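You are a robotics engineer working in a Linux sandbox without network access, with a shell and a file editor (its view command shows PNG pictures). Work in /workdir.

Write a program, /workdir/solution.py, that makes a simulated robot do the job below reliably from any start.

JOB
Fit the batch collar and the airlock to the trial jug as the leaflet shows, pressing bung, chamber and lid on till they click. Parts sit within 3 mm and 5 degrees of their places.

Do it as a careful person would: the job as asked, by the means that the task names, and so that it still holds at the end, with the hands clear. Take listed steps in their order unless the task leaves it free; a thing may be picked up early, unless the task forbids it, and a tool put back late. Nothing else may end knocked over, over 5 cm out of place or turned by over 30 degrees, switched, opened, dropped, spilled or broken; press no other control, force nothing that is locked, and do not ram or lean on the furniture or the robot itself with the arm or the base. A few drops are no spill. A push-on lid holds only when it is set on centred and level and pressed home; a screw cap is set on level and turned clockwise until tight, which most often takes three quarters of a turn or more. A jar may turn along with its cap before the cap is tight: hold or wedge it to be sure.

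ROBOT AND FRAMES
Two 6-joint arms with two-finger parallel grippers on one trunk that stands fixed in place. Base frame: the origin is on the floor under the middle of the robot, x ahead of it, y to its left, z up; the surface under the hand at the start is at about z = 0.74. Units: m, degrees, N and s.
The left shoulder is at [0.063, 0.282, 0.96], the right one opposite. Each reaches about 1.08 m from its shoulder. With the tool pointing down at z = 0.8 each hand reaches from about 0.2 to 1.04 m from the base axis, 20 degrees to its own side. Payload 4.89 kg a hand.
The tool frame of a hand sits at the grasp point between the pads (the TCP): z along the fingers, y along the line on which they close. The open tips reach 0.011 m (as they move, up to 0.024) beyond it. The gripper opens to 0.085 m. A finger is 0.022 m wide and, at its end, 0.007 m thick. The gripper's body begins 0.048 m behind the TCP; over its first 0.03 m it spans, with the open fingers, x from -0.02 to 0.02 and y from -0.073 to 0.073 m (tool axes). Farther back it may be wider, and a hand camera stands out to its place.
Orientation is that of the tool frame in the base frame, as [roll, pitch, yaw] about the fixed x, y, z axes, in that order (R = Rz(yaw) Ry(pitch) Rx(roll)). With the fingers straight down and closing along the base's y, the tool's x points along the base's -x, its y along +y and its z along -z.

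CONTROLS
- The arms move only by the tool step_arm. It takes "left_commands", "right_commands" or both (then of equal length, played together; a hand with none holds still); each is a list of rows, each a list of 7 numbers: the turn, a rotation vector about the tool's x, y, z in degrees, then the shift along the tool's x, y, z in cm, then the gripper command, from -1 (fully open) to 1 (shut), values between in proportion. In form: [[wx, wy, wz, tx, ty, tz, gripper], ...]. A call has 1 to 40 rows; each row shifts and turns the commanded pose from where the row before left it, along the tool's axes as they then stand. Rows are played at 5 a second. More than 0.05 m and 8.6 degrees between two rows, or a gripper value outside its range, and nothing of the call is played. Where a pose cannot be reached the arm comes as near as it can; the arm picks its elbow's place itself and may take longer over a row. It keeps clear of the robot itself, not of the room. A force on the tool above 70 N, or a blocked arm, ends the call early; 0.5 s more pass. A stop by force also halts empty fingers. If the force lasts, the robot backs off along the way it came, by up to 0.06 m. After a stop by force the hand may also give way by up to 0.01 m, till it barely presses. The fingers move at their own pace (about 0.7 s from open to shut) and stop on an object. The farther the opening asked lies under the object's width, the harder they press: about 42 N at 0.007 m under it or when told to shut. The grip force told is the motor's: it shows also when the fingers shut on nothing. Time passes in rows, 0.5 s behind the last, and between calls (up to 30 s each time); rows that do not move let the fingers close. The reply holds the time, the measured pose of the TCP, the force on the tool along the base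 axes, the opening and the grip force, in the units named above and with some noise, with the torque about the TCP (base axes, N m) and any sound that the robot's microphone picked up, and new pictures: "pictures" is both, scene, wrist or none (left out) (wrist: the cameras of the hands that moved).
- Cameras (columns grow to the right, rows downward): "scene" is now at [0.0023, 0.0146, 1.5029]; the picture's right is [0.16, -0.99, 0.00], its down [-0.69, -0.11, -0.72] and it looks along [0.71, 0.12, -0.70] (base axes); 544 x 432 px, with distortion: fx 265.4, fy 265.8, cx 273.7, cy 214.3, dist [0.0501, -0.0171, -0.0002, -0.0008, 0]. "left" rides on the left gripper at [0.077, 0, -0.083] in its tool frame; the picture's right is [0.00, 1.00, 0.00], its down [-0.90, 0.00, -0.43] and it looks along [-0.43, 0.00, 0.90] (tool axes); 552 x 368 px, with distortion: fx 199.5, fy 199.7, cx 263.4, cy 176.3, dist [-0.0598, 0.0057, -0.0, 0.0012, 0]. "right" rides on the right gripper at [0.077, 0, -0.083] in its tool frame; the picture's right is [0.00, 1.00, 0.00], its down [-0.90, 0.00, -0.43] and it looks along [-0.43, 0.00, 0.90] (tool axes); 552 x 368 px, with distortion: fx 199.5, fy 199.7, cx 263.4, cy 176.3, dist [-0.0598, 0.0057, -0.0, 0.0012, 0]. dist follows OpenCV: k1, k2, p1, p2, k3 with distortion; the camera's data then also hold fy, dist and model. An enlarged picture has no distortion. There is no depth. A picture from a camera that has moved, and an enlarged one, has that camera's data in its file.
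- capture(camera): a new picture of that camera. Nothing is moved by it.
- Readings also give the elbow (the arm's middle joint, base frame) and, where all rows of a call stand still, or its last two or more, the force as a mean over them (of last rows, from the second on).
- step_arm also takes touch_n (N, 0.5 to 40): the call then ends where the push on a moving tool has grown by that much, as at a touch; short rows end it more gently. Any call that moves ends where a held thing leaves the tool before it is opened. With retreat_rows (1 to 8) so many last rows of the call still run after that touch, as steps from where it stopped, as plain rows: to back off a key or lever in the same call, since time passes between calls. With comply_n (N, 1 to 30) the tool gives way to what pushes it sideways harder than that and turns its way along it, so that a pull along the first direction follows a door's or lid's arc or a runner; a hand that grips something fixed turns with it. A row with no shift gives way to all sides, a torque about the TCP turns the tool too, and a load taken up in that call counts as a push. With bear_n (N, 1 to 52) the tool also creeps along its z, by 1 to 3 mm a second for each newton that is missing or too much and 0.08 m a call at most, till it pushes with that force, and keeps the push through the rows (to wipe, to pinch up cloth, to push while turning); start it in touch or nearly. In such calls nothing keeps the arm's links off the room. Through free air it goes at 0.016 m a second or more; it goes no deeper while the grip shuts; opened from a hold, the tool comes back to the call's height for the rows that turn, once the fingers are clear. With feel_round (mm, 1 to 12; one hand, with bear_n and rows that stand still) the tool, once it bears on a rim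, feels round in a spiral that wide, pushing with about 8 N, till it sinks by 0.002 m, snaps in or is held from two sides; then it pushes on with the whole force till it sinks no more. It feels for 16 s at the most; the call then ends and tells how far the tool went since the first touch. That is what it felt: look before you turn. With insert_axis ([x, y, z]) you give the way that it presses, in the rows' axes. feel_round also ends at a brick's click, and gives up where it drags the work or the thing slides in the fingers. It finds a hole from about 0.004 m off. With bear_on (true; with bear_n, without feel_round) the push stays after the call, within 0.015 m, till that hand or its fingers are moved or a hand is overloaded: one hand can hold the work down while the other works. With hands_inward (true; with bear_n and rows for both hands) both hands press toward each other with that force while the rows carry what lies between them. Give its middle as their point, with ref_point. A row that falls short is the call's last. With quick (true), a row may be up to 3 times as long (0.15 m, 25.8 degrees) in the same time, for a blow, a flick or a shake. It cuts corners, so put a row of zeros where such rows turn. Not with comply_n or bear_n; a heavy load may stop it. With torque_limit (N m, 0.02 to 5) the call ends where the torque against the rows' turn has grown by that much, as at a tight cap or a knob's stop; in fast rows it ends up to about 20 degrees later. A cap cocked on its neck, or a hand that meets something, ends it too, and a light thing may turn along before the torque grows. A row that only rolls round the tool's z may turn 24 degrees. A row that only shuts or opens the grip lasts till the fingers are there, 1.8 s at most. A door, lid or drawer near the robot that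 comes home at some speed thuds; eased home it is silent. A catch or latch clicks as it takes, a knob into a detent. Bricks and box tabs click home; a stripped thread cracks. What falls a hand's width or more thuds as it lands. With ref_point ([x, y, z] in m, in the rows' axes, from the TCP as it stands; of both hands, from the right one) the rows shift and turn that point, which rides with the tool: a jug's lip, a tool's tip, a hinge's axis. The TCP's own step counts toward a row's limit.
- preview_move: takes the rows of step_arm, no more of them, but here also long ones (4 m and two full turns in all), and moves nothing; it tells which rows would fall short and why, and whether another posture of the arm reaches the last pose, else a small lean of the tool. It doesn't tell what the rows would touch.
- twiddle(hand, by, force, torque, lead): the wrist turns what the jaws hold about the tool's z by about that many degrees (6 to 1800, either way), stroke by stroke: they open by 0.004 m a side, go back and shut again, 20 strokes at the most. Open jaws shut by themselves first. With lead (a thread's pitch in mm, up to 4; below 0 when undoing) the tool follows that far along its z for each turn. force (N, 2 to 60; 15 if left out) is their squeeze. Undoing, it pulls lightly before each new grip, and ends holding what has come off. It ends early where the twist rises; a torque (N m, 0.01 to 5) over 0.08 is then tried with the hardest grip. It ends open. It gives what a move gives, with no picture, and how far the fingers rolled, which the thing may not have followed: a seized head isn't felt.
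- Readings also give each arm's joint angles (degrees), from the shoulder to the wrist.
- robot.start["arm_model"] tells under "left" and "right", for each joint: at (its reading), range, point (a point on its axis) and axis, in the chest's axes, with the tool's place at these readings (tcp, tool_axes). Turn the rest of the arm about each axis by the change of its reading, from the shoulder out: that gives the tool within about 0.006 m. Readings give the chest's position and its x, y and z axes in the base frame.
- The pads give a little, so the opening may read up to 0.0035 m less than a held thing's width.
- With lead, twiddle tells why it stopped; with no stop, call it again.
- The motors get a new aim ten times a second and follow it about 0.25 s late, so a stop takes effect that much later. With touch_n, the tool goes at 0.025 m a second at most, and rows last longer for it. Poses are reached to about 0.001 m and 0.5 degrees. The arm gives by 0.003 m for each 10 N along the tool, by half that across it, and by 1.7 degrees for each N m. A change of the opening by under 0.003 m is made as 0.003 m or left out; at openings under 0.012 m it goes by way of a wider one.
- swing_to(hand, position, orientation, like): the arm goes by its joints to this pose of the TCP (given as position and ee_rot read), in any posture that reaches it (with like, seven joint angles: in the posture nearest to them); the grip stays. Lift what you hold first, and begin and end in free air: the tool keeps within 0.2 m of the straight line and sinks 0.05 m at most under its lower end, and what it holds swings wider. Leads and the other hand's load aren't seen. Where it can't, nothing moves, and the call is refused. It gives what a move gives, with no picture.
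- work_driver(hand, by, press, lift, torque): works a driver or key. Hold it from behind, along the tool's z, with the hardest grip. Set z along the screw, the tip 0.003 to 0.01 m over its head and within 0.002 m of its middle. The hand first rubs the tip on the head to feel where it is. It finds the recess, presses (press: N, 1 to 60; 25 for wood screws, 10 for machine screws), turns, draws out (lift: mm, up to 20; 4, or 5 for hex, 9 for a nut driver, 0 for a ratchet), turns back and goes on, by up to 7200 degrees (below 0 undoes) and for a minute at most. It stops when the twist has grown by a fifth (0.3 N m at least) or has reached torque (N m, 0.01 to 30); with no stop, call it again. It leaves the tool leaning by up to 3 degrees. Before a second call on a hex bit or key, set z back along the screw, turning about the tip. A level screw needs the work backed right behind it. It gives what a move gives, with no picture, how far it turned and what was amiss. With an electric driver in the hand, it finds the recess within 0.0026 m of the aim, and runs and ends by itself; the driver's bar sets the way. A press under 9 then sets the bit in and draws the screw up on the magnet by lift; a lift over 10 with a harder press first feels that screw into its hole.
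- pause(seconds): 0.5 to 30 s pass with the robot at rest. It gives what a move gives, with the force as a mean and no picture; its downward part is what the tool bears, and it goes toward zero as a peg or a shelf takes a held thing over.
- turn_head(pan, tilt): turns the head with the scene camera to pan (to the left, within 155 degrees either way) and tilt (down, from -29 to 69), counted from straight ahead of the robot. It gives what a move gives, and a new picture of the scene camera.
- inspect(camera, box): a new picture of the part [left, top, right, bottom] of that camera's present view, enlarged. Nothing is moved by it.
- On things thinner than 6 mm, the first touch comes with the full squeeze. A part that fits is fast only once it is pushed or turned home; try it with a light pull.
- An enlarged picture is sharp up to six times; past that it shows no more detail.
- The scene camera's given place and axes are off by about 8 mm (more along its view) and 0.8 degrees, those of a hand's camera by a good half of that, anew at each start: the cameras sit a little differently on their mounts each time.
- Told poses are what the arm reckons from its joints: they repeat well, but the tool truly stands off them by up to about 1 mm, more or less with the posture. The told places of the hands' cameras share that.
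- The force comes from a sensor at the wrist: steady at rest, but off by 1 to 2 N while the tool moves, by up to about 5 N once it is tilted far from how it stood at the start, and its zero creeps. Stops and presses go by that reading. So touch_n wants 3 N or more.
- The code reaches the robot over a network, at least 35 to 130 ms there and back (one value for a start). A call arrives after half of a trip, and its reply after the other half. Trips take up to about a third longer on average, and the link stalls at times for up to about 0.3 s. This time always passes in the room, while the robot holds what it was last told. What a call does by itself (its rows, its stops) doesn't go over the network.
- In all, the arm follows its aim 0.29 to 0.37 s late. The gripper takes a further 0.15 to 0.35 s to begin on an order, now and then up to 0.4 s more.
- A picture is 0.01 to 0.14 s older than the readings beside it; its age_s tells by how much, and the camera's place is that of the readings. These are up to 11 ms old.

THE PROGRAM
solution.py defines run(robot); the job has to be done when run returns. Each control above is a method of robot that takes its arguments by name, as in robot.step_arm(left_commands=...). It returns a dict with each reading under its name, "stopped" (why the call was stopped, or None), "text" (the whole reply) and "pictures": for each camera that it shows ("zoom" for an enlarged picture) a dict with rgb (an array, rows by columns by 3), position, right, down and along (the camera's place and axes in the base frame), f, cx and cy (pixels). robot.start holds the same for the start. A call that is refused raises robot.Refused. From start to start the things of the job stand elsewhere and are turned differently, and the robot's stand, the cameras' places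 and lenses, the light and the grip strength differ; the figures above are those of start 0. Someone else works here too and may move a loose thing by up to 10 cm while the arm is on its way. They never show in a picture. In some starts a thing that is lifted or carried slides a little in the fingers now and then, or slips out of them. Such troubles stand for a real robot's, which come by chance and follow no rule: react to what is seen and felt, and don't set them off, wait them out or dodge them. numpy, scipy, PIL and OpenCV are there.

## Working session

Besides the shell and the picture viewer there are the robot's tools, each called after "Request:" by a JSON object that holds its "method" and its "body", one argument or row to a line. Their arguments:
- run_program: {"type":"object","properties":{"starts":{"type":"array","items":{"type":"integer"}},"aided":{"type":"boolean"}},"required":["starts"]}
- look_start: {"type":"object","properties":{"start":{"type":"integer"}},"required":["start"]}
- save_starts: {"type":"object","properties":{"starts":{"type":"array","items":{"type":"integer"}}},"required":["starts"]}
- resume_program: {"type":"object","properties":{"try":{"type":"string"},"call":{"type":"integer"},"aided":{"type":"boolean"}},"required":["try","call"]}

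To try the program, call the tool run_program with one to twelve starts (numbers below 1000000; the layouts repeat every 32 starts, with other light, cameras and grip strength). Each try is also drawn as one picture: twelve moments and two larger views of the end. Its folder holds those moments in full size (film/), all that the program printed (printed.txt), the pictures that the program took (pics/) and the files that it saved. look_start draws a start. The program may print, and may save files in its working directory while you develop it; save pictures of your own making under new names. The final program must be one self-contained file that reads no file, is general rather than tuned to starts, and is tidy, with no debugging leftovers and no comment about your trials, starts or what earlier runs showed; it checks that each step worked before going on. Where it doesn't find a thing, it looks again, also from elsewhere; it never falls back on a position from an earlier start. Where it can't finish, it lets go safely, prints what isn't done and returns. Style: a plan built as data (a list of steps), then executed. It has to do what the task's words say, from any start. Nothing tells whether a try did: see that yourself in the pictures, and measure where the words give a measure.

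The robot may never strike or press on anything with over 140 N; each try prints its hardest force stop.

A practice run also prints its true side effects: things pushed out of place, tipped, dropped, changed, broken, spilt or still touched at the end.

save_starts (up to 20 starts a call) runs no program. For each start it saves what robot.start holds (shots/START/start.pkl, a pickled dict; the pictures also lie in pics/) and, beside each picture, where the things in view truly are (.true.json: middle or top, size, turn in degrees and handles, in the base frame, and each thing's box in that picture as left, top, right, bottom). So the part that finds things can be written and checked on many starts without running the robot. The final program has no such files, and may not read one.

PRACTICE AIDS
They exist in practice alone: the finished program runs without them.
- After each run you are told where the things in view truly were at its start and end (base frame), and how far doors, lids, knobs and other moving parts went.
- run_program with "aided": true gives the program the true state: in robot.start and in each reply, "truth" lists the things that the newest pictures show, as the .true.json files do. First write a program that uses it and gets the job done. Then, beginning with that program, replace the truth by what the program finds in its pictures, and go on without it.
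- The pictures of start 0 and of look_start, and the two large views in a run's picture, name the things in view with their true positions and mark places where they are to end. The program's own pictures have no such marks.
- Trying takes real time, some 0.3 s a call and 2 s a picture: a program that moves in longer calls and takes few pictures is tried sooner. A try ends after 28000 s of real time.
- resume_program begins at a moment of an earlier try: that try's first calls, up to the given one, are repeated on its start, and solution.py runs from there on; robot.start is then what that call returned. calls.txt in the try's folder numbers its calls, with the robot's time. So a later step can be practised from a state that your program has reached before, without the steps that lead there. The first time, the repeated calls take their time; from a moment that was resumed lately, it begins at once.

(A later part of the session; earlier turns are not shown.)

View /workdir/dev/m.png

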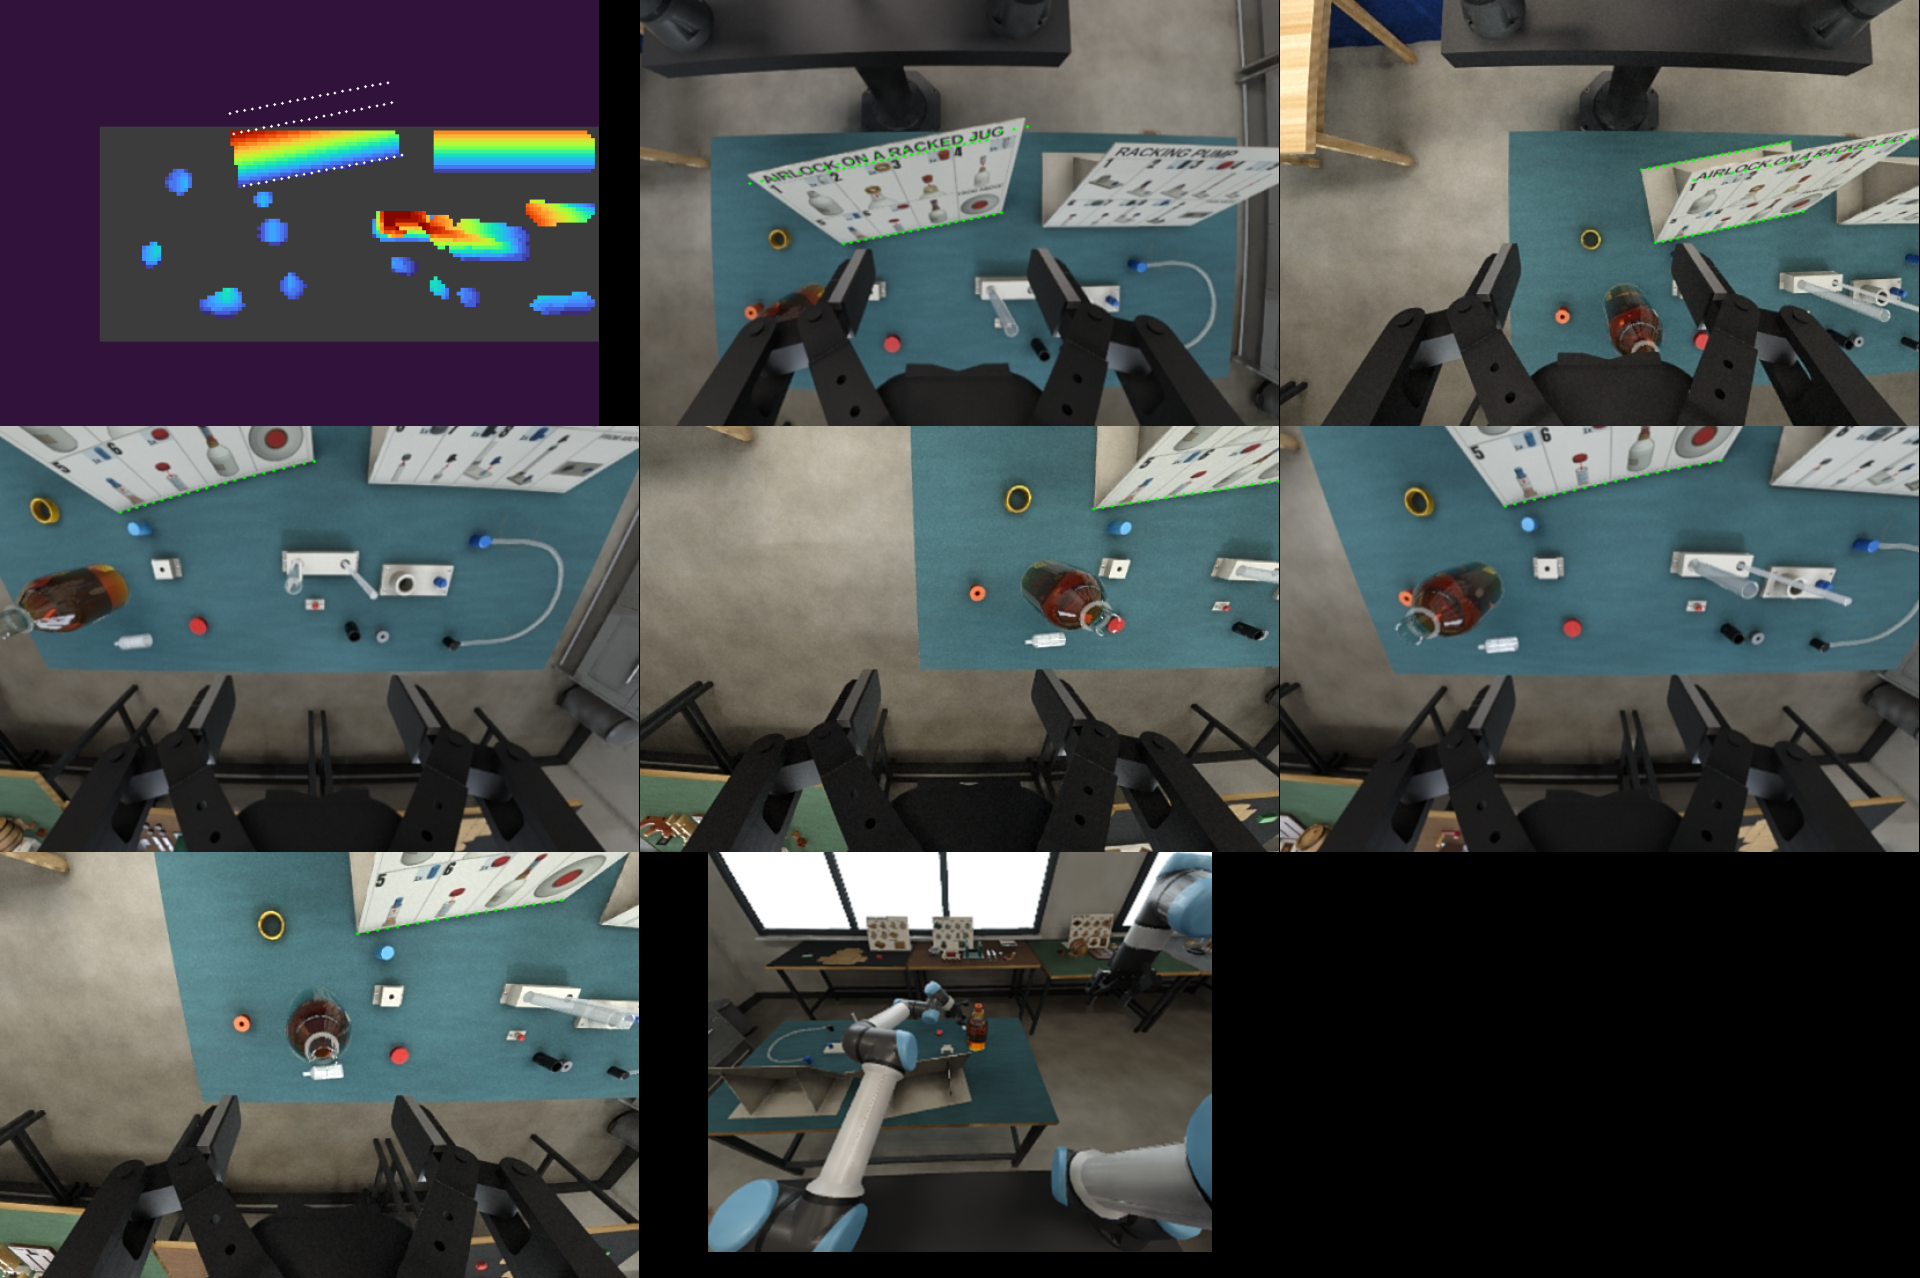

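```bash
cd /workdir && wc -l src/* && cat dev/build.sh && cat src/01* src/02*
```

```text
  163 src/01_shapes.py
  281 src/02_vision.py
  145 src/03_measure.py
  191 src/04_bench.py
  166 src/05_arm.py
  160 src/06_rig.py
  181 src/07_grasps.py
  351 src/08_skills.py
   24 src/09_plan.py
 1662 total
#!/bin/sh
cd /workdir; cat src/*.py > solution.py
for f in "$@"; do cat dev/$f.py >> solution.py; done
python3 -m py_compile solution.py; wc -l solution.py
"""Fit the batch collar and the airlock to the trial jug, in the leaflet's order."""
from contextlib import suppress
from dataclasses import dataclass, field, replace

import cv2
import numpy as np
from scipy import ndimage
from scipy.optimize import least_squares
from scipy.spatial.transform import Rotation

# ---------------------------------------------------------------- geometry

UP = np.array([0.0, 0.0, 1.0])
TABLE = 0.74
HANDS = ("left", "right")


class Setback(Exception):
    """An attempt did not work out; the step may be tried again."""


class Stuck(Exception):
    """The job cannot go on."""


def unit(v):
    return v / np.maximum(np.linalg.norm(v, axis=-1, keepdims=True), 1e-12)


def turn(vector):
    return Rotation.from_rotvec(vector).as_matrix()


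def heading(degrees):
    return np.array([np.cos(np.radians(degrees)), np.sin(np.radians(degrees)), 0.0])


def angle_between(a, b):
    return np.degrees(np.arccos(np.clip(a @ b, -1, 1)))


def turn_onto(a, b):
    """The least rotation that takes direction a to direction b."""
    return turn(unit(np.cross(a, b)) * np.radians(angle_between(a, b)))


def across(axis):
    """Two unit vectors square to an axis and to each other."""
    first = unit(np.cross(axis, np.eye(3)[np.argmin(np.abs(axis))]))
    return first, np.cross(axis, first)


def lattice(low, high, step):
    axes = [np.arange(a, b + step / 2, step) for a, b in zip(low, high)]
    return np.stack(np.meshgrid(*axes, indexing="ij"), -1).astype(np.float32)


def pointing(yaw, tilt):
    """Tool axes: fingers down, leant toward the heading yaw by tilt, closing level."""
    return turn(UP * np.radians(yaw)) @ turn([0, -np.radians(tilt), 0]) @ np.diag([-1.0, 1, -1])


@dataclass
class Pose:
    """The place and the axes of a tool."""
    at: np.ndarray
    axes: np.ndarray

    def point(self, local):
        return self.at + np.asarray(local) @ self.axes.T

    def shifted(self, by):
        return Pose(self.at + by, self.axes)

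    def carrying(self, local):
        return Pose(self.point(local.at), self.axes @ local.axes)


@dataclass
class Place:
    """Where a round thing is: the middle of its lower end, and its axis from there."""
    foot: np.ndarray
    axis: np.ndarray

    def point(self, height):
        return self.foot + height * self.axis

    def within(self, pose):
        return Place((self.foot - pose.at) @ pose.axes, self.axis @ pose.axes)

    def carried_by(self, pose):
        return Place(pose.point(self.foot), pose.axes @ self.axis)

    def ring(self, radius, height, count=64):
        a, b = across(self.axis)
        angles = np.linspace(0, 2 * np.pi, count, endpoint=False)[:, None]
        return self.point(height) + radius * (np.cos(angles) * a + np.sin(angles) * b)


@dataclass(frozen=True)
class Shape:
    """A round thing as convex pieces, each a list of (radius, height) from its lower end."""
    name: str
    pieces: tuple

    @property
    def height(self):
        return max(h for piece in self.pieces for _, h in piece)

    @property
    def radius(self):
        return max(r for piece in self.pieces for r, _ in piece)

    @property
    def face(self):
        """The radius of its upper end."""
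        return self.pieces[0][-1][0]

    def width(self, height):
        return 2 * max(np.interp(height, *np.transpose(piece)[::-1], left=0, right=0)
                       for piece in self.pieces)

    def middle(self, place):
        return place.point(self.height / 2)

    def clouds(self, place):
        return [np.vstack([place.ring(r, h) for r, h in piece]) for piece in self.pieces]

    def resting(self, xy, axis):
        """Its place on the table with its middle over xy."""
        place = Place(np.array([xy[0], xy[1], 0.0]) - axis * self.height / 2, axis)
        lowest = min(cloud[:, 2].min() for cloud in self.clouds(place))
        return Place(place.foot + (TABLE - lowest) * UP, axis)


def shape(name, *pieces_mm):
    return Shape(name, tuple(tuple((r / 1000, h / 1000) for r, h in p) for p in pieces_mm))


COLLAR = shape("batch collar", [(23.4, 0), (23.8, 0.5), (23.8, 17.5), (23.4, 18)])
BUNG = shape("drilled bung", [(12.5, 0), (13.4, 1.3), (17, 31), (16.35, 32)])
CHAMBER = shape("airlock chamber", [(7.8, 16.7), (17.8, 25.8), (17.8, 95)],
                [(3.6, 0), (4.55, 1), (4.55, 20)])
BELL = shape("float bell", [(12, 0), (12, 43), (11, 44)])
LID = shape("vented lid", [(21, 0), (21, 12), (19.7, 13)])
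JUG = shape("trial jug", [(57, 0), (57, 150), (48, 172), (37, 190), (25, 204), (25, 210)],
            [(19, 210), (19, 240)])
PARTS = (COLLAR, BUNG, CHAMBER, BELL, LID)

FLANGE = shape("flange", [(24.8, 207.3), (24.8, 210)])
NECK_RADIUS, BUNG_FACE, BUNG_HOLE, CHAMBER_BORE = 0.019, 0.0165, 0.0064, 0.0156
FILL_LINE, STEM_HOLD, BUNG_SQUASH = 0.056, 0.004, 0.145
LEAFLET_WIDTH, LEAFLET_DEPTHS, LEAFLET_HEIGHTS = 0.42, (0, 0.139, 0.193), (0, 0.265, 0)

PAD_WIDTH, PAD_LENGTH, PAD_RUBBER, PAD_CORNER = 0.022, 0.0375, 0.0015, 0.005
FULL_OPENING = 0.0852
CAMERA_MOUNT = Pose(np.array([0.077, 0, -0.083]),
                    Rotation.from_euler("xyz", [-25.5, 0, 90], degrees=True).as_matrix())


def tip_reach(opening):
    """How far the finger tips stand beyond the TCP; the links swing them out as they shut."""
    return np.sqrt(0.0571 ** 2 - (opening / 2 - 0.0053) ** 2) - 0.0323


# ---------------------------------------------------------------- pictures

class Camera:
    """A camera's place, axes (right, down, along) and lens."""

    def __init__(self, pose, picture, size):
        self.pose, self.size = pose, size
        self.focal = np.array([picture["f"], picture.get("fy", picture["f"])])
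        self.centre = np.array([picture["cx"], picture["cy"]])
        self.dist = picture.get("dist")

    def project(self, points):
        local = (np.asarray(points) - self.pose.at) @ self.pose.axes
        xy = local[..., :2] / np.maximum(local[..., 2:], 1e-4)
        if self.dist is not None:
            k1, k2, p1, p2, k3 = self.dist
            x, y = xy[..., 0], xy[..., 1]
            r2 = np.minimum(x * x + y * y, 5.0)
            gain = 1 + r2 * (k1 + r2 * (k2 + r2 * k3))
            xy = np.stack([x * gain + 2 * p1 * x * y + p2 * (r2 + 2 * x * x),
                           y * gain + p1 * (r2 + 2 * y * y) + 2 * p2 * x * y], -1)
        return xy * self.focal + self.centre

    def shows(self, pixels, border=0):
        return ((pixels >= border) & (pixels <= np.array(self.size) - 1 - border)).all(-1)

    def scale(self, point):
        """Pixels to a metre at that point."""
        return self.focal[0] / max((point - self.pose.at) @ self.pose.axes[:, 2], 1e-3)


def corrected(pose, offset):
    return pose.carrying(Pose(offset[:3], turn(offset[3:])))


def ramp(value, low, high):
    return np.clip((value - low) / (high - low), 0, 1)


def sample(image, pixels):
    return cv2.remap(image.astype(np.float32, copy=False), pixels.astype(np.float32), None,
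                     cv2.INTER_LINEAR, borderMode=cv2.BORDER_REPLICATE)


class View(Camera):
    """A picture, its colours told relative to the table top's."""

    def __init__(self, pose, picture, table_tint=None):
        super().__init__(pose, picture, picture["rgb"].shape[1::-1])
        self.hidden = np.zeros(self.size[::-1], bool)
        self.rgb = cv2.GaussianBlur(picture["rgb"].astype(np.float32), (0, 0), 0.8)
        log = np.log(self.rgb + 6)
        self.light, self.pale = log[..., 1], log.min(-1)
        tint = np.stack([log[..., 0] - log[..., 1], log[..., 2] - log[..., 1]], -1)
        self.table_tint = self.teal_of(tint) if table_tint is None else table_tint
        self.red, self.blue = np.moveaxis((tint - self.table_tint).astype(np.float32), -1, 0)

    def teal_of(self, tint):
        teal = ((np.abs(tint[..., 0] + 0.55) < 0.33) & (np.abs(tint[..., 1] - 0.07) < 0.18)
                & (self.light > 3.7))
        return np.median(tint[teal], 0) if teal.any() else np.array([-0.42, 0.08])

    def table(self):
        return (np.abs(self.red) < 0.11) & (np.abs(self.blue) < 0.075) & (self.light > 3.3) & ~self.hidden

    def hide(self, centres, radii):
        """Mark the pixels behind these balls as showing nothing of the bench."""
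        mask = self.hidden.astype(np.uint8)
        for centre, radius in zip(centres, radii):
            depth = (centre - self.pose.at) @ self.pose.axes[:, 2]
            if depth > radius:
                stretch = np.linalg.norm(centre - self.pose.at) / depth
                cv2.circle(mask, np.round(self.project(centre)).astype(int).tolist(),
                           int(radius * self.scale(centre) * stretch), 1, -1)
        self.hidden = mask > 0

    def likeness(self, thing):
        """For each pixel, from 0 to 1, how much its colour is that thing's."""
        red, blue = self.red - 0.42, self.blue + 0.085
        strength, hue = np.hypot(red, blue), np.degrees(np.arctan2(blue, red))
        if thing is BELL:
            return ramp(self.blue, 0.05, 0.12) * ramp(self.red, 0.3, 0.15) * ramp(self.light, 3, 3.4)
        if thing is CHAMBER:
            table = self.table()
            level = np.median(self.light[table]) if table.any() else self.light.mean()
            return (ramp(self.red, 0.1, 0.25) * ramp(strength, 0.4, 0.25)
                    * ramp(self.light - level, -0.1, 0.15))
        low, high = {COLLAR: (-115, -55), BUNG: (-50, -12), LID: (-16, 20), JUG: (-90, 20)}[thing]
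        return (ramp(strength, 0.15, 0.35) * ramp(hue, low - 5, low + 5)
                * ramp(hue, high + 5, high - 5))


# ---------------------------------------------------------------- outlines

@dataclass
class Edges:
    """Points of a model that show as edges, the way out in the picture, and the image that tells each."""
    points: np.ndarray
    normals: np.ndarray
    cues: np.ndarray = 0

    def __post_init__(self):
        self.cues = np.broadcast_to(self.cues, len(self.points))

    def only(self, keep):
        return Edges(self.points[keep], self.normals[keep], self.cues[keep])

    def clear_of(self, camera, clouds, margin):
        pixels = camera.project(self.points)
        return self.only(np.all([depth_in(camera, cloud, pixels) < -margin for cloud in clouds]
                                + [np.ones(len(pixels), bool)], 0))

    def read(self, images, pixels):
        """Each edge's own image at its row of pixels."""
        return np.choose(self.cues[:, None], [sample(image, pixels) for image in images])

    @staticmethod
    def joined(several):
        return Edges(*map(np.concatenate, zip(*((e.points, e.normals, e.cues) for e in several))))


def hull_of(camera, cloud):
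    pixels = camera.project(cloud)
    corners = cv2.convexHull(pixels.astype(np.float32), returnPoints=False)[:, 0]
    return cloud[corners], pixels[corners]


def depth_in(camera, cloud, pixels):
    """How many pixels each of these lies inside the outline of a convex cloud."""
    _, corners = hull_of(camera, cloud)
    normals = unit(np.roll(corners, -1, 0) - corners)[:, ::-1] * [1, -1]
    return ((corners * normals).sum(1) - pixels @ normals.T).min(1)


def outline(camera, clouds, spacing=5.0):
    """The edges of the joint outline of convex clouds."""
    found = []
    for cloud in clouds:
        points, pixels = hull_of(camera, cloud)
        sides = np.roll(pixels, -1, 0) - pixels
        ends = np.concatenate([[0], np.cumsum(np.linalg.norm(sides, axis=1))])
        along = np.linspace(0, ends[-1], int(np.clip(ends[-1] / spacing, 24, 200)), endpoint=False)
        side = np.searchsorted(ends, along, "right") - 1
        share = ((along - ends[side]) / np.diff(ends)[side])[:, None]
        edges = Edges(points[side] * (1 - share) + np.roll(points, -1, 0)[side] * share,
                      unit(sides[side])[:, ::-1] * [1, -1])
        found.append(edges.clear_of(camera, [rest for rest in clouds if rest is not cloud], 1))
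    return Edges.joined(found)


def circle(camera, place, radius, height, outward=0, upward=0, near=-1.0):
    """The edges of a circle round an axis whose outside lies outward or upward of it.

    Only that arc is kept which faces the camera by more than near, from -1 to 1.
    """
    points = place.ring(radius, height, int(np.clip(radius * 3000, 24, 72)))
    out, pixels = unit(points - place.point(height)), camera.project(points)
    normals = unit(np.roll(pixels, -1, 0) - np.roll(pixels, 1, 0))[:, ::-1] * [1, -1]
    outside = camera.project(points + 0.001 * (outward * out + upward * place.axis)) - pixels
    edges = Edges(points, normals * np.sign((outside * normals).sum(1))[:, None])
    return edges.only(out @ sideways(camera, place) >= near)


def sideways(camera, place):
    """The direction from an axis to a camera."""
    to_camera = camera.pose.at - place.foot
    return unit(to_camera - (to_camera @ place.axis) * place.axis)


def find_edges(view, inside, edges, reach):
    """Along each normal, the pixel where the inside ends, and how plain that edge is."""
    pixels = view.project(edges.points)
    steps = np.arange(-reach - 3, reach + 3.01, 0.5)
    lines = pixels[:, None] + steps[None, :, None] * edges.normals[:, None]
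    within, colour = edges.read(inside, lines), sample(view.rgb, lines)
    fall = (within[:, :-12] - within[:, 12:] + within[:, 3:-9] - within[:, 9:-3]) / 2
    change = np.linalg.norm(np.sqrt(colour[:, 4:-8]) - np.sqrt(colour[:, 8:-4]), axis=-1)
    score = (np.maximum(fall, 0) + 0.02) * np.sqrt(change) * (1 - 0.4 * (steps[6:-6] / reach) ** 2)
    best = score.argmax(1)
    rows = np.arange(len(best))
    window = colour[rows[:, None], best[:, None] + np.arange(13)]
    inner, outer = window[:, :2].mean(1, keepdims=True), window[:, -2:].mean(1, keepdims=True)
    share = ((window - outer) * (inner - outer)).sum(-1) / (((inner - outer) ** 2).sum(-1) + 1e-6)
    offset = steps[best + 6] + np.clip(share, 0, 1).sum(1) * 0.5 - 3.25
    found = pixels + offset[:, None] * edges.normals
    return found, ramp(score[rows, best], 0.03, 0.3) * view.shows(found, 3)


def fit_edges(view, inside, model, spread, reach):
    """Fit a model's values, zero give or take spread, to the edges in a picture.

    model(values) gives its edges and a function from other values to their pixels.
    Returns the values and the share of the edges that the picture bears out.
    """
    values = np.zeros(len(spread))
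    for span in (reach, reach, max(reach / 2, 3), max(reach / 4, 3), 3, 3):
        edges, pixels_at = model(values)
        if len(edges.points) < 8:
            return values, 0.0
        found, weight = find_edges(view, inside, edges, np.ceil(span))
        for _ in range(5):
            pixels = pixels_at(values)
            miss = ((found - pixels) * edges.normals).sum(1)
            slope = np.column_stack([((pixels_at(values + 0.01 * step) - pixels) * edges.normals).sum(1)
                                     for step in np.diag(spread)]) / 0.01
            trust = weight / (1 + (2.2 * miss / span) ** 2) ** 2 / max(1.5, span / 5) ** 2
            values = values + spread * np.linalg.solve(
                slope.T @ (trust[:, None] * slope) + np.eye(len(spread)),
                slope.T @ (trust * miss) - values / spread)
    seen = view.shows(pixels, 3)
    return values, ((np.abs(miss) < 1.8) & (weight > 0.3)).sum() / max(seen.sum(), len(seen) / 2)


def moved(place, pivot, frame, values):
    """A place shifted, and turned about a pivot, along the axes of a frame."""
    rotation = turn(frame @ values[3:])
    return Place(pivot + frame @ values[:3] + rotation @ (place.foot - pivot), rotation @ place.axis)


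def fit_place(view, inside, edges_of, place, pivot, frame, spread, reach):
    """The place near the given one where edges_of(place) meets the picture's edges."""
    def model(values):
        edges = edges_of(moved(place, pivot, frame, values))
        arms = (edges.points - pivot - frame @ values[:3]) @ turn(frame @ values[3:])
        return edges, lambda v: view.project(pivot + frame @ v[:3] + arms @ turn(frame @ v[3:]).T)

    spread = np.concatenate([spread[:3], np.radians(spread[3:])])
    values, quality = fit_edges(view, inside, model, spread, max(3, reach * view.scale(pivot)))
    return moved(place, pivot, frame, values), quality


def seek_place(view, inside, edges_of, place, pivot, frame, spans):
    """The place that meets the edges best within spans: along the frame's axes, and about its y."""
    edges, best = edges_of(place), (-np.inf, None)
    if len(edges.points) < 8:
        return place
    spans, steps = np.array(spans, float), np.array([0.001, 0.001, 0.001, 2.0])
    counts = np.round(spans / steps)
    step = max(2.0, 0.0009 * view.scale(pivot)) * edges.normals[:, None]
    shifts = lattice(-counts[:3], counts[:3], 1).reshape(-1, 3) * steps[:3]
    for tilt in np.arange(-counts[3], counts[3] + 1) * steps[3]:
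        points = pivot + (edges.points - pivot) @ turn(frame[:, 1] * np.radians(tilt)).T
        pixels = view.project(points[:, None] + shifts @ frame.T)
        fall = np.clip(edges.read(inside, pixels - step) - edges.read(inside, pixels + step), -0.1, 0.4)
        score = (fall.mean(0) - 0.03 * ((shifts / np.maximum(spans[:3], 0.001)) ** 2).sum(1)
                 - 0.03 * (tilt / max(spans[3], 1)) ** 2)
        if score.max() > best[0]:
            best = score.max(), np.r_[shifts[score.argmax()], 0, np.radians(tilt), 0]
    return moved(place, pivot, frame, best[1])


def silhouette(camera, clouds, shrink=1):
    mask = np.zeros((camera.size[1] // shrink, camera.size[0] // shrink), np.uint8)
    for cloud in clouds:
        corners = np.clip((hull_of(camera, cloud)[1] + 0.5) / shrink - 0.5, -4000, 4000)
        cv2.fillConvexPoly(mask, np.round(corners * 8).astype(np.int32), 1, shift=3)
    return mask


def best_shift(inside, mask, rim, reach, shrink):
    """The shift in pixels that fills a mask best and leaves its rim empty, and that contrast."""
    small = cv2.resize(inside, mask.shape[::-1], interpolation=cv2.INTER_AREA)
    rim, reach = max(1, round(rim / shrink)), max(1, round(reach / shrink))
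    border = cv2.dilate(mask, np.ones((2 * rim + 1, 2 * rim + 1))) - mask
    if not mask.any() or not border.any():
        return np.zeros(2), 0.0
    left, top, width, height = cv2.boundingRect(mask + border)
    kernel = (mask / mask.sum() - border / border.sum())[top:top + height, left:left + width]
    padded = np.pad(small, reach)[top:top + height + 2 * reach, left:left + width + 2 * reach]
    _, contrast, _, at = cv2.minMaxLoc(cv2.matchTemplate(padded, kernel.astype(np.float32),
                                                         cv2.TM_CCORR))
    return (np.array(at) - reach) * shrink, contrast


def level_shift(camera, point, pixels):
    """The level shift of a point that moves it by so many pixels."""
    def miss(xy):
        return camera.project(point + [*xy, 0]) - camera.project(point) - pixels
    return np.array([*least_squares(miss, [0, 0], x_scale=0.01).x, 0])
```

```bash
cd /workdir && cat src/03* src/04*
```

```text
# ---------------------------------------------------------------- measuring

def pad_cloud(side, opening):
    """The corners of a finger's rubber pad, in the tool frame."""
    tip, arc = tip_reach(opening), np.linspace(0, np.pi / 2, 7)
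    corner = np.column_stack([PAD_WIDTH / 2 - PAD_CORNER * (1 - np.cos(arc)),
                              tip - PAD_CORNER * (1 - np.sin(arc))])
    half = np.vstack([corner, [PAD_WIDTH / 2, tip - PAD_LENGTH]])
    face = np.vstack([half, half * [-1, 1]])
    return np.vstack([np.insert(face, 1, side * (opening / 2 + depth), axis=1)
                      for depth in (0, PAD_RUBBER)])


def calibrate(picture, table_tint):
    """Where a hand's camera truly sits in the tool frame, by a picture of the open fingers."""
    view = View(CAMERA_MOUNT, picture, table_tint)
    finger = (0.5 * ramp(view.red, 0.1, 0.3) - np.minimum(view.light, 4.9)).astype(np.float32)
    pads = [pad_cloud(side, FULL_OPENING) for side in (-1, 1)]

    def pad_edges(pad):
        edges = outline(view, [pad], 2.5)
        return edges.only(edges.points[:, 2] > pad[:, 2].min() + 0.004)

    def pixels_at(points, offset):
        return Camera(corrected(CAMERA_MOUNT, offset), picture, view.size).project(points)

    shifts = np.stack(np.meshgrid(*[np.arange(-50, 51, 2.0)] * 2), -1).reshape(-1, 1, 2)
    points, targets = [], []
    for pad in pads:
        edges = pad_edges(pad)
        pixels = view.project(edges.points) + shifts
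        fall = sample(finger, pixels - 3 * edges.normals) - sample(finger, pixels + 3 * edges.normals)
        points.append(edges.points)
        targets.append(pixels[np.clip(fall, -0.5, 0.5).mean(1).argmax()])
    points, targets = np.vstack(points), np.vstack(targets)
    rough = least_squares(lambda v: (pixels_at(points, np.r_[v, 0, 0, 0]) - targets).ravel(),
                          np.zeros(3), x_scale=0.001).x
    rough = np.r_[rough, 0, 0, 0]

    def model(values):
        view.pose = corrected(CAMERA_MOUNT, rough + values)
        edges = Edges.joined([pad_edges(pad) for pad in pads])
        return edges, lambda v: pixels_at(edges.points, rough + v)

    values, quality = fit_edges(view, [finger], model, np.array([0.003] * 3 + [0.008] * 3), 8)
    return corrected(CAMERA_MOUNT, rough + values), quality


def filled(likeness):
    return np.maximum(likeness, ndimage.binary_fill_holes(likeness > 0.5)).astype(np.float32)


def resting_axes(part):
    """The ways a part may rest on the table: on its side, and on either end if it can."""
    rise = np.radians(-6.9 if part is BUNG else 0)
    lying = [np.cos(rise) * heading(yaw) - np.sin(rise) * UP for yaw in range(0, 360, 15)]
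    return {CHAMBER: lying + [-UP], BUNG: [UP, -UP] + lying}.get(part, [UP] + lying[:12])


def locate(view, part, near, reach):
    """The place of a part that rests on the table within reach of a point, or None."""
    inside, scale = filled(view.likeness(part)), view.scale(near)
    shrink = int(np.clip(scale / 1200, 1, 4))

    def matched(place, span):
        mask = silhouette(view, part.clouds(place), shrink)
        shift, contrast = best_shift(inside, mask, 0.004 * scale, span * scale, shrink)
        return contrast, Place(place.foot + level_shift(view, part.middle(place), shift), place.axis)

    rough = sorted((matched(part.resting(near, axis), reach) for axis in resting_axes(part)),
                   key=lambda match: -match[0])
    best, best_quality = None, 0.68
    for contrast, place in rough[:4]:
        if contrast < max(0.3, rough[0][0] - 0.15):
            break
        place = matched(place, 0.005)[1]
        swing = 8 if abs(place.axis[2]) < 0.5 else 0.1
        place, quality = fit_place(view, [inside], lambda p: outline(view, part.clouds(p)), place,
                                   part.middle(place), np.eye(3),
                                   [0.004, 0.004, 0.0007, 0.3, 0.3, swing], 0.004)
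        if quality > best_quality:
            best, best_quality = place, quality
    return best


def fill_line(view, place):
    return [circle(view, place, CHAMBER.radius, FILL_LINE + side * 0.0004, upward=-side, near=0.35)
            for side in (-1, 1)]


def measure_held(view, tool, opening, part, place):
    """The place of a part that the fingers hold near the given one, and how plainly it shows."""
    closing, squash = tool.axes[:, 1], BUNG_SQUASH * (part is BUNG and opening < 0.031)
    pads = [tool.point(pad_cloud(side, opening)) for side in (-1, 1)]

    def edges_of(place):
        def squashed(points):
            return points - squash * np.outer((points - place.foot) @ closing, closing)

        sides = outline(view, [squashed(cloud) for cloud in part.clouds(place)])
        if part is CHAMBER:
            return Edges.joined([sides, *fill_line(view, place)])
        sides = sides.only((sides.points - place.foot) @ place.axis < part.height - 0.002)
        face = circle(view, place, part.face, part.height, 1)
        return Edges.joined([sides.clear_of(view, pads, 3), Edges(squashed(face.points), face.normals, 1)])

    inside = [2 * view.pale] if part is CHAMBER else [filled(view.likeness(part)), view.pale]
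    pivot = place.point(np.clip((tool.point([0, 0, 0.012]) - place.foot) @ place.axis, 0, part.height))
    found = seek_place(view, inside, edges_of, place, pivot, tool.axes, [0.011, 0, 0.011, 20])
    return fit_place(view, inside, edges_of, found, pivot, tool.axes,
                     [0.002, 0.0007, 0.002, 0.3, 3, 0.3], 0.0015)


def marks(view, thing, place):
    """The edges by which a thing of the jug's stack is known from above."""
    if thing is JUG:
        rim = outline(view, FLANGE.clouds(place))
        rim = rim.only((rim.points - place.foot) @ sideways(view, place) > -0.006)
        return Edges.joined([rim, circle(view, place, NECK_RADIUS, FLANGE.height, -1, near=0.2)])
    if thing is BUNG:
        return Edges.joined([circle(view, place, BUNG_FACE, BUNG.height, 1),
                             circle(view, place, BUNG_HOLE, BUNG.height, -1)])
    if thing is CHAMBER:
        return Edges.joined([circle(view, place, CHAMBER.radius, CHAMBER.height, 1),
                             circle(view, place, CHAMBER_BORE, CHAMBER.height, -1), *fill_line(view, place)])
    if thing is BELL:
        return circle(view, place, BELL.radius - 0.0003, BELL.height - 0.0003, 1)
    return outline(view, thing.clouds(place))


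def measure_stacked(view, thing, place, reach, screens=()):
    """The place of an upright thing within reach of the given one, and how plainly it shows."""
    def edges_of(place):
        return marks(view, thing, place).clear_of(view, screens, 5)

    if thing in (JUG, CHAMBER):
        inside = 2 * view.pale
    else:
        inside = view.likeness(thing) * (view.light - 3 if thing is BUNG else 1)
    inside, pivot = [inside], place.point(thing.height)
    place = seek_place(view, inside, edges_of, place, pivot, np.eye(3), [reach, reach, 0, 0])
    return fit_place(view, inside, edges_of, place, pivot, np.eye(3),
                     [0.002, 0.002, 0.0006, 0.3, 0.3, 0.01], 0.0012)


# ---------------------------------------------------------------- the bench

BENCH_LOW, BENCH_HIGH = np.array([0.15, -0.65, TABLE]), np.array([1.25, 0.9, TABLE + 0.27])
CELL = 0.01


def read_at(view, image, points):
    """The values of an image where these points show; zero for points out of view."""
    pixels = view.project(points)
    seen = view.shows(pixels)
    columns, rows = np.round(pixels[seen]).astype(int).T
    values = np.zeros(seen.shape, np.float32)
    values[seen] = image[rows, columns]
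    return values


CELLS = lattice(BENCH_LOW, BENCH_HIGH, CELL)


def carve(solid, view):
    """Clear the cells that a view sees bare table through."""
    bare = cv2.distanceTransform(view.table().astype(np.uint8), cv2.DIST_L2, 3)
    points = CELLS[solid]
    depth = np.maximum((points - view.pose.at) @ view.pose.axes[:, 2], 0.02)
    solid[solid] = read_at(view, bare, points) < 0.7 + 0.004 * view.focal[0] / depth


def table_top(solid):
    patches, _ = ndimage.label(ndimage.binary_opening(~solid[..., 0], iterations=2))
    if not patches.any():
        raise Setback("the table was not seen")
    largest = patches == np.bincount(patches[patches > 0]).argmax()
    top = np.zeros(largest.shape, np.uint8)
    corners = cv2.boxPoints(cv2.minAreaRect(cv2.findNonZero(largest.astype(np.uint8))))
    return cv2.fillConvexPoly(top, np.round(corners).astype(np.int32), 1) > 0


def trim_leaflets(solid, top):
    """Give the leaflets' stands their true shape, as the views cannot see all round them."""
    def measures(points, yaw):
        return -points @ heading(yaw)[:2], np.abs(points @ heading(yaw + 90)[:2]) - LEAFLET_WIDTH / 2

    offsets, yaws = lattice([-0.3, -0.3], [0.3, 0.3], CELL), np.arange(-30, 31, 1.5)
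    contrast = []
    for yaw in yaws:
        depth, beyond = measures(offsets, yaw)
        outside = np.maximum(-depth, beyond) - 0.006
        core = ramp(outside, 0.005, -0.005) * (outside > -0.03) * (depth < 0.12)
        rim = ramp(outside, -0.005, 0.005) * (outside < 0.025) * (depth < 0.12)
        contrast.append(cv2.filter2D((solid[..., 0] & top).astype(np.float32), -1,
                                     core / core.sum() - rim / rim.sum(), borderType=cv2.BORDER_CONSTANT))
    contrast, stands = np.array(contrast), np.zeros_like(solid)
    while contrast.max() > 0.6:
        best, row, column = np.unravel_index(contrast.argmax(), contrast.shape)
        depth, beyond = measures(CELLS[:, :, 0, :2] - CELLS[row, column, 0, :2], yaws[best])
        solid[(depth > -0.02) & (beyond < 0.03)] = False
        roof = np.max([np.interp(depth + slack, LEAFLET_DEPTHS, LEAFLET_HEIGHTS, -1, -1)
                       for slack in (-0.005, 0, 0.005)], 0)
        stands |= (CELLS[..., 2] - TABLE < roof[..., None] + 0.003) & (beyond < 0.004)[..., None]
        contrast[:, beyond < 0.15] = 0
    return solid | stands


def sightings(views, thing, top, jug=None):
    """Where on the table the views agree on a patch of a thing's colour and size, best first."""
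    step = CELL / 2
    spots = lattice(BENCH_LOW[:2], BENCH_HIGH[:2], step)
    heights = (0.02, 0.07, 0.12) if thing is JUG else (min(thing.height / 2, thing.radius),)
    votes = np.zeros(spots.shape[:2], np.float32)
    for view in views:
        likeness = view.likeness(thing).astype(np.float32)
        if thing is JUG:
            likeness = cv2.morphologyEx(likeness, cv2.MORPH_CLOSE, np.ones((7, 7)))
        else:
            likeness = filled(likeness * small_patches(view, likeness, thing))
        votes += np.min([read_at(view, likeness, np.insert(spots, 2, TABLE + h, axis=2))
                         for h in heights], 0) / len(views)
    offsets = lattice([-0.08, -0.08], [0.08, 0.08], step)
    half_length = 0.022 if thing is CHAMBER else 0
    contrast = np.zeros_like(votes)
    for yaw in range(0, 180, 15 if thing is CHAMBER else 180):
        way = heading(yaw)[:2]
        along = np.clip(offsets @ way, -half_length, half_length)
        beyond = np.linalg.norm(offsets - along[..., None] * way, axis=-1) - thing.radius
        core, rim = beyond < -0.002, (beyond > 0.005) & (beyond < 0.018)
        contrast = np.maximum(contrast, cv2.filter2D(votes, -1, core / core.sum() - rim / rim.sum()))
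    contrast *= np.kron(top, np.ones((2, 2)))[:votes.shape[0], :votes.shape[1]]
    if jug is not None:
        gap = np.linalg.norm(spots - jug[:2], axis=-1)
        contrast *= (gap > JUG.radius) * (1 - 0.6 * ramp(gap, 0.35, 0.5))
    found = []
    while len(found) < 3 and contrast.max() > 0.07:
        best = spots[np.unravel_index(contrast.argmax(), contrast.shape)]
        found.append(np.array([*best, TABLE + heights[0]], float))
        contrast[np.linalg.norm(spots - best, axis=-1) < 0.05] = 0
    return found


def small_patches(view, likeness, thing):
    """The patches of a colour that stand against the table and are about that thing's size."""
    count, labels, stats, _ = cv2.connectedComponentsWithStats((likeness > 0.4).astype(np.uint8))
    grown = cv2.dilate(labels.astype(np.uint16), np.ones((9, 9)))
    rim = (labels == 0) & (grown > 0)
    on_table = (np.bincount(grown[rim], view.table()[rim], count)
                / np.maximum(np.bincount(grown[rim], minlength=count), 1))
    area = (2 * thing.radius * max(thing.height, 2 * thing.radius)
            * (view.focal[0] / (view.pose.at[2] - TABLE)) ** 2)
    keep = (on_table > 0.15) & (stats[:, 4] > 0.1 * area) & (stats[:, 4] < 3 * area)
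    keep[0] = False
    return cv2.dilate(keep[labels].astype(np.uint8), np.ones((3, 3)))


def gap_to(thing, place, points):
    """How far these points lie outside a round thing, taken as a stack of cones."""
    height = (points - place.foot) @ place.axis
    out = np.linalg.norm(points - place.foot - height[..., None] * place.axis, axis=-1)
    gaps = []
    for piece in thing.pieces:
        for (r0, h0), (r1, h1) in zip(piece, piece[1:]):
            if h1 - h0 > 0.002:
                side = (out - np.interp(height, (h0, h1), (r0, r1))) * (h1 - h0) / np.hypot(h1 - h0, r1 - r0)
                end = np.maximum(h0 - height, height - h1)
                gaps.append(np.hypot(np.maximum(side, 0), np.maximum(end, 0))
                            + np.minimum(np.maximum(side, end), 0))
    return np.min(gaps, 0)


class Bench:
    """What is known of the table: its extent, the fixed clutter, and the job's things."""

    def __init__(self):
        self.places, self.leads, self.fitted, self.tried = {}, {}, [], []
        self.top = self.solid = None
        self.stale = True
        self.gaps = np.zeros(CELLS.shape[:3])

    def chart(self, views, loose):
        """Take in a survey: the clutter, the jug, and leads to where each loose part is."""
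        solid = np.ones(CELLS.shape[:3], bool)
        for view in views:
            carve(solid, view)
        top = table_top(solid)
        jugs = sightings(views, JUG, top)
        if not jugs:
            raise Setback("the jug was not seen")
        self.top, self.solid = top, trim_leaflets(solid, top)
        for part in loose:
            self.leads[part] = sightings(views, part, self.top, jugs[0])
            self.places.pop(part, None)
        self.note(JUG, JUG.resting(jugs[0], UP))
        self.stale = False

    def put(self, thing, place):
        """Record a thing's place; the parts that sit on the jug go along with it."""
        if thing is JUG and JUG in self.places:
            for part in self.fitted:
                self.places[part] = Place(self.places[part].foot + place.foot - self.places[JUG].foot, UP)
        self.places[thing] = place

    def note(self, thing, place):
        """Record a thing found in the survey, and keep as clutter whatever else stands there."""
        self.put(thing, place)
        level = CELLS[:, :, 0].copy()
        level[..., 2] = min(thing.middle(place)[2], TABLE + 0.05)
        self.solid[gap_to(thing, place, level) < (0.028 if thing is JUG else 0.013)] = False
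        footprint = self.solid[..., 0] & ndimage.binary_erosion(self.top, iterations=3)
        footprint = ndimage.binary_opening(footprint, np.ones((2, 2)))
        clutter = self.solid & ndimage.binary_dilation(footprint, iterations=2)[..., None]
        clutter[..., 0] &= footprint
        for level in range(1, clutter.shape[2]):
            clutter[..., level] &= ndimage.binary_dilation(clutter[..., level - 1])
        self.gaps = ndimage.distance_transform_edt(~clutter) * CELL - CELL / 4

    def gap(self, points, skip=()):
        """How far these points are from all that stands on the table."""
        near = np.clip(points, BENCH_LOW, BENCH_HIGH)
        cells = np.moveaxis((near - BENCH_LOW) / CELL, -1, 0)
        gaps = np.hypot(ndimage.map_coordinates(self.gaps, cells, order=1, mode="nearest"),
                        np.linalg.norm(points - near, axis=-1))
        for thing, place in self.places.items():
            if thing not in skip:
                gaps = np.minimum(gaps, gap_to(thing, place, points))
        return gaps

    def free_spots(self, room, skip=()):
        """Points of the table top with so much room round them."""
        inner = ndimage.distance_transform_edt(np.pad(self.top, 1))[1:-1, 1:-1] * CELL > room
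        spots = CELLS[::3, ::3, 0][inner[::3, ::3]].astype(float)
        return spots[self.gap(spots + 0.01 * UP, skip) > room]
```

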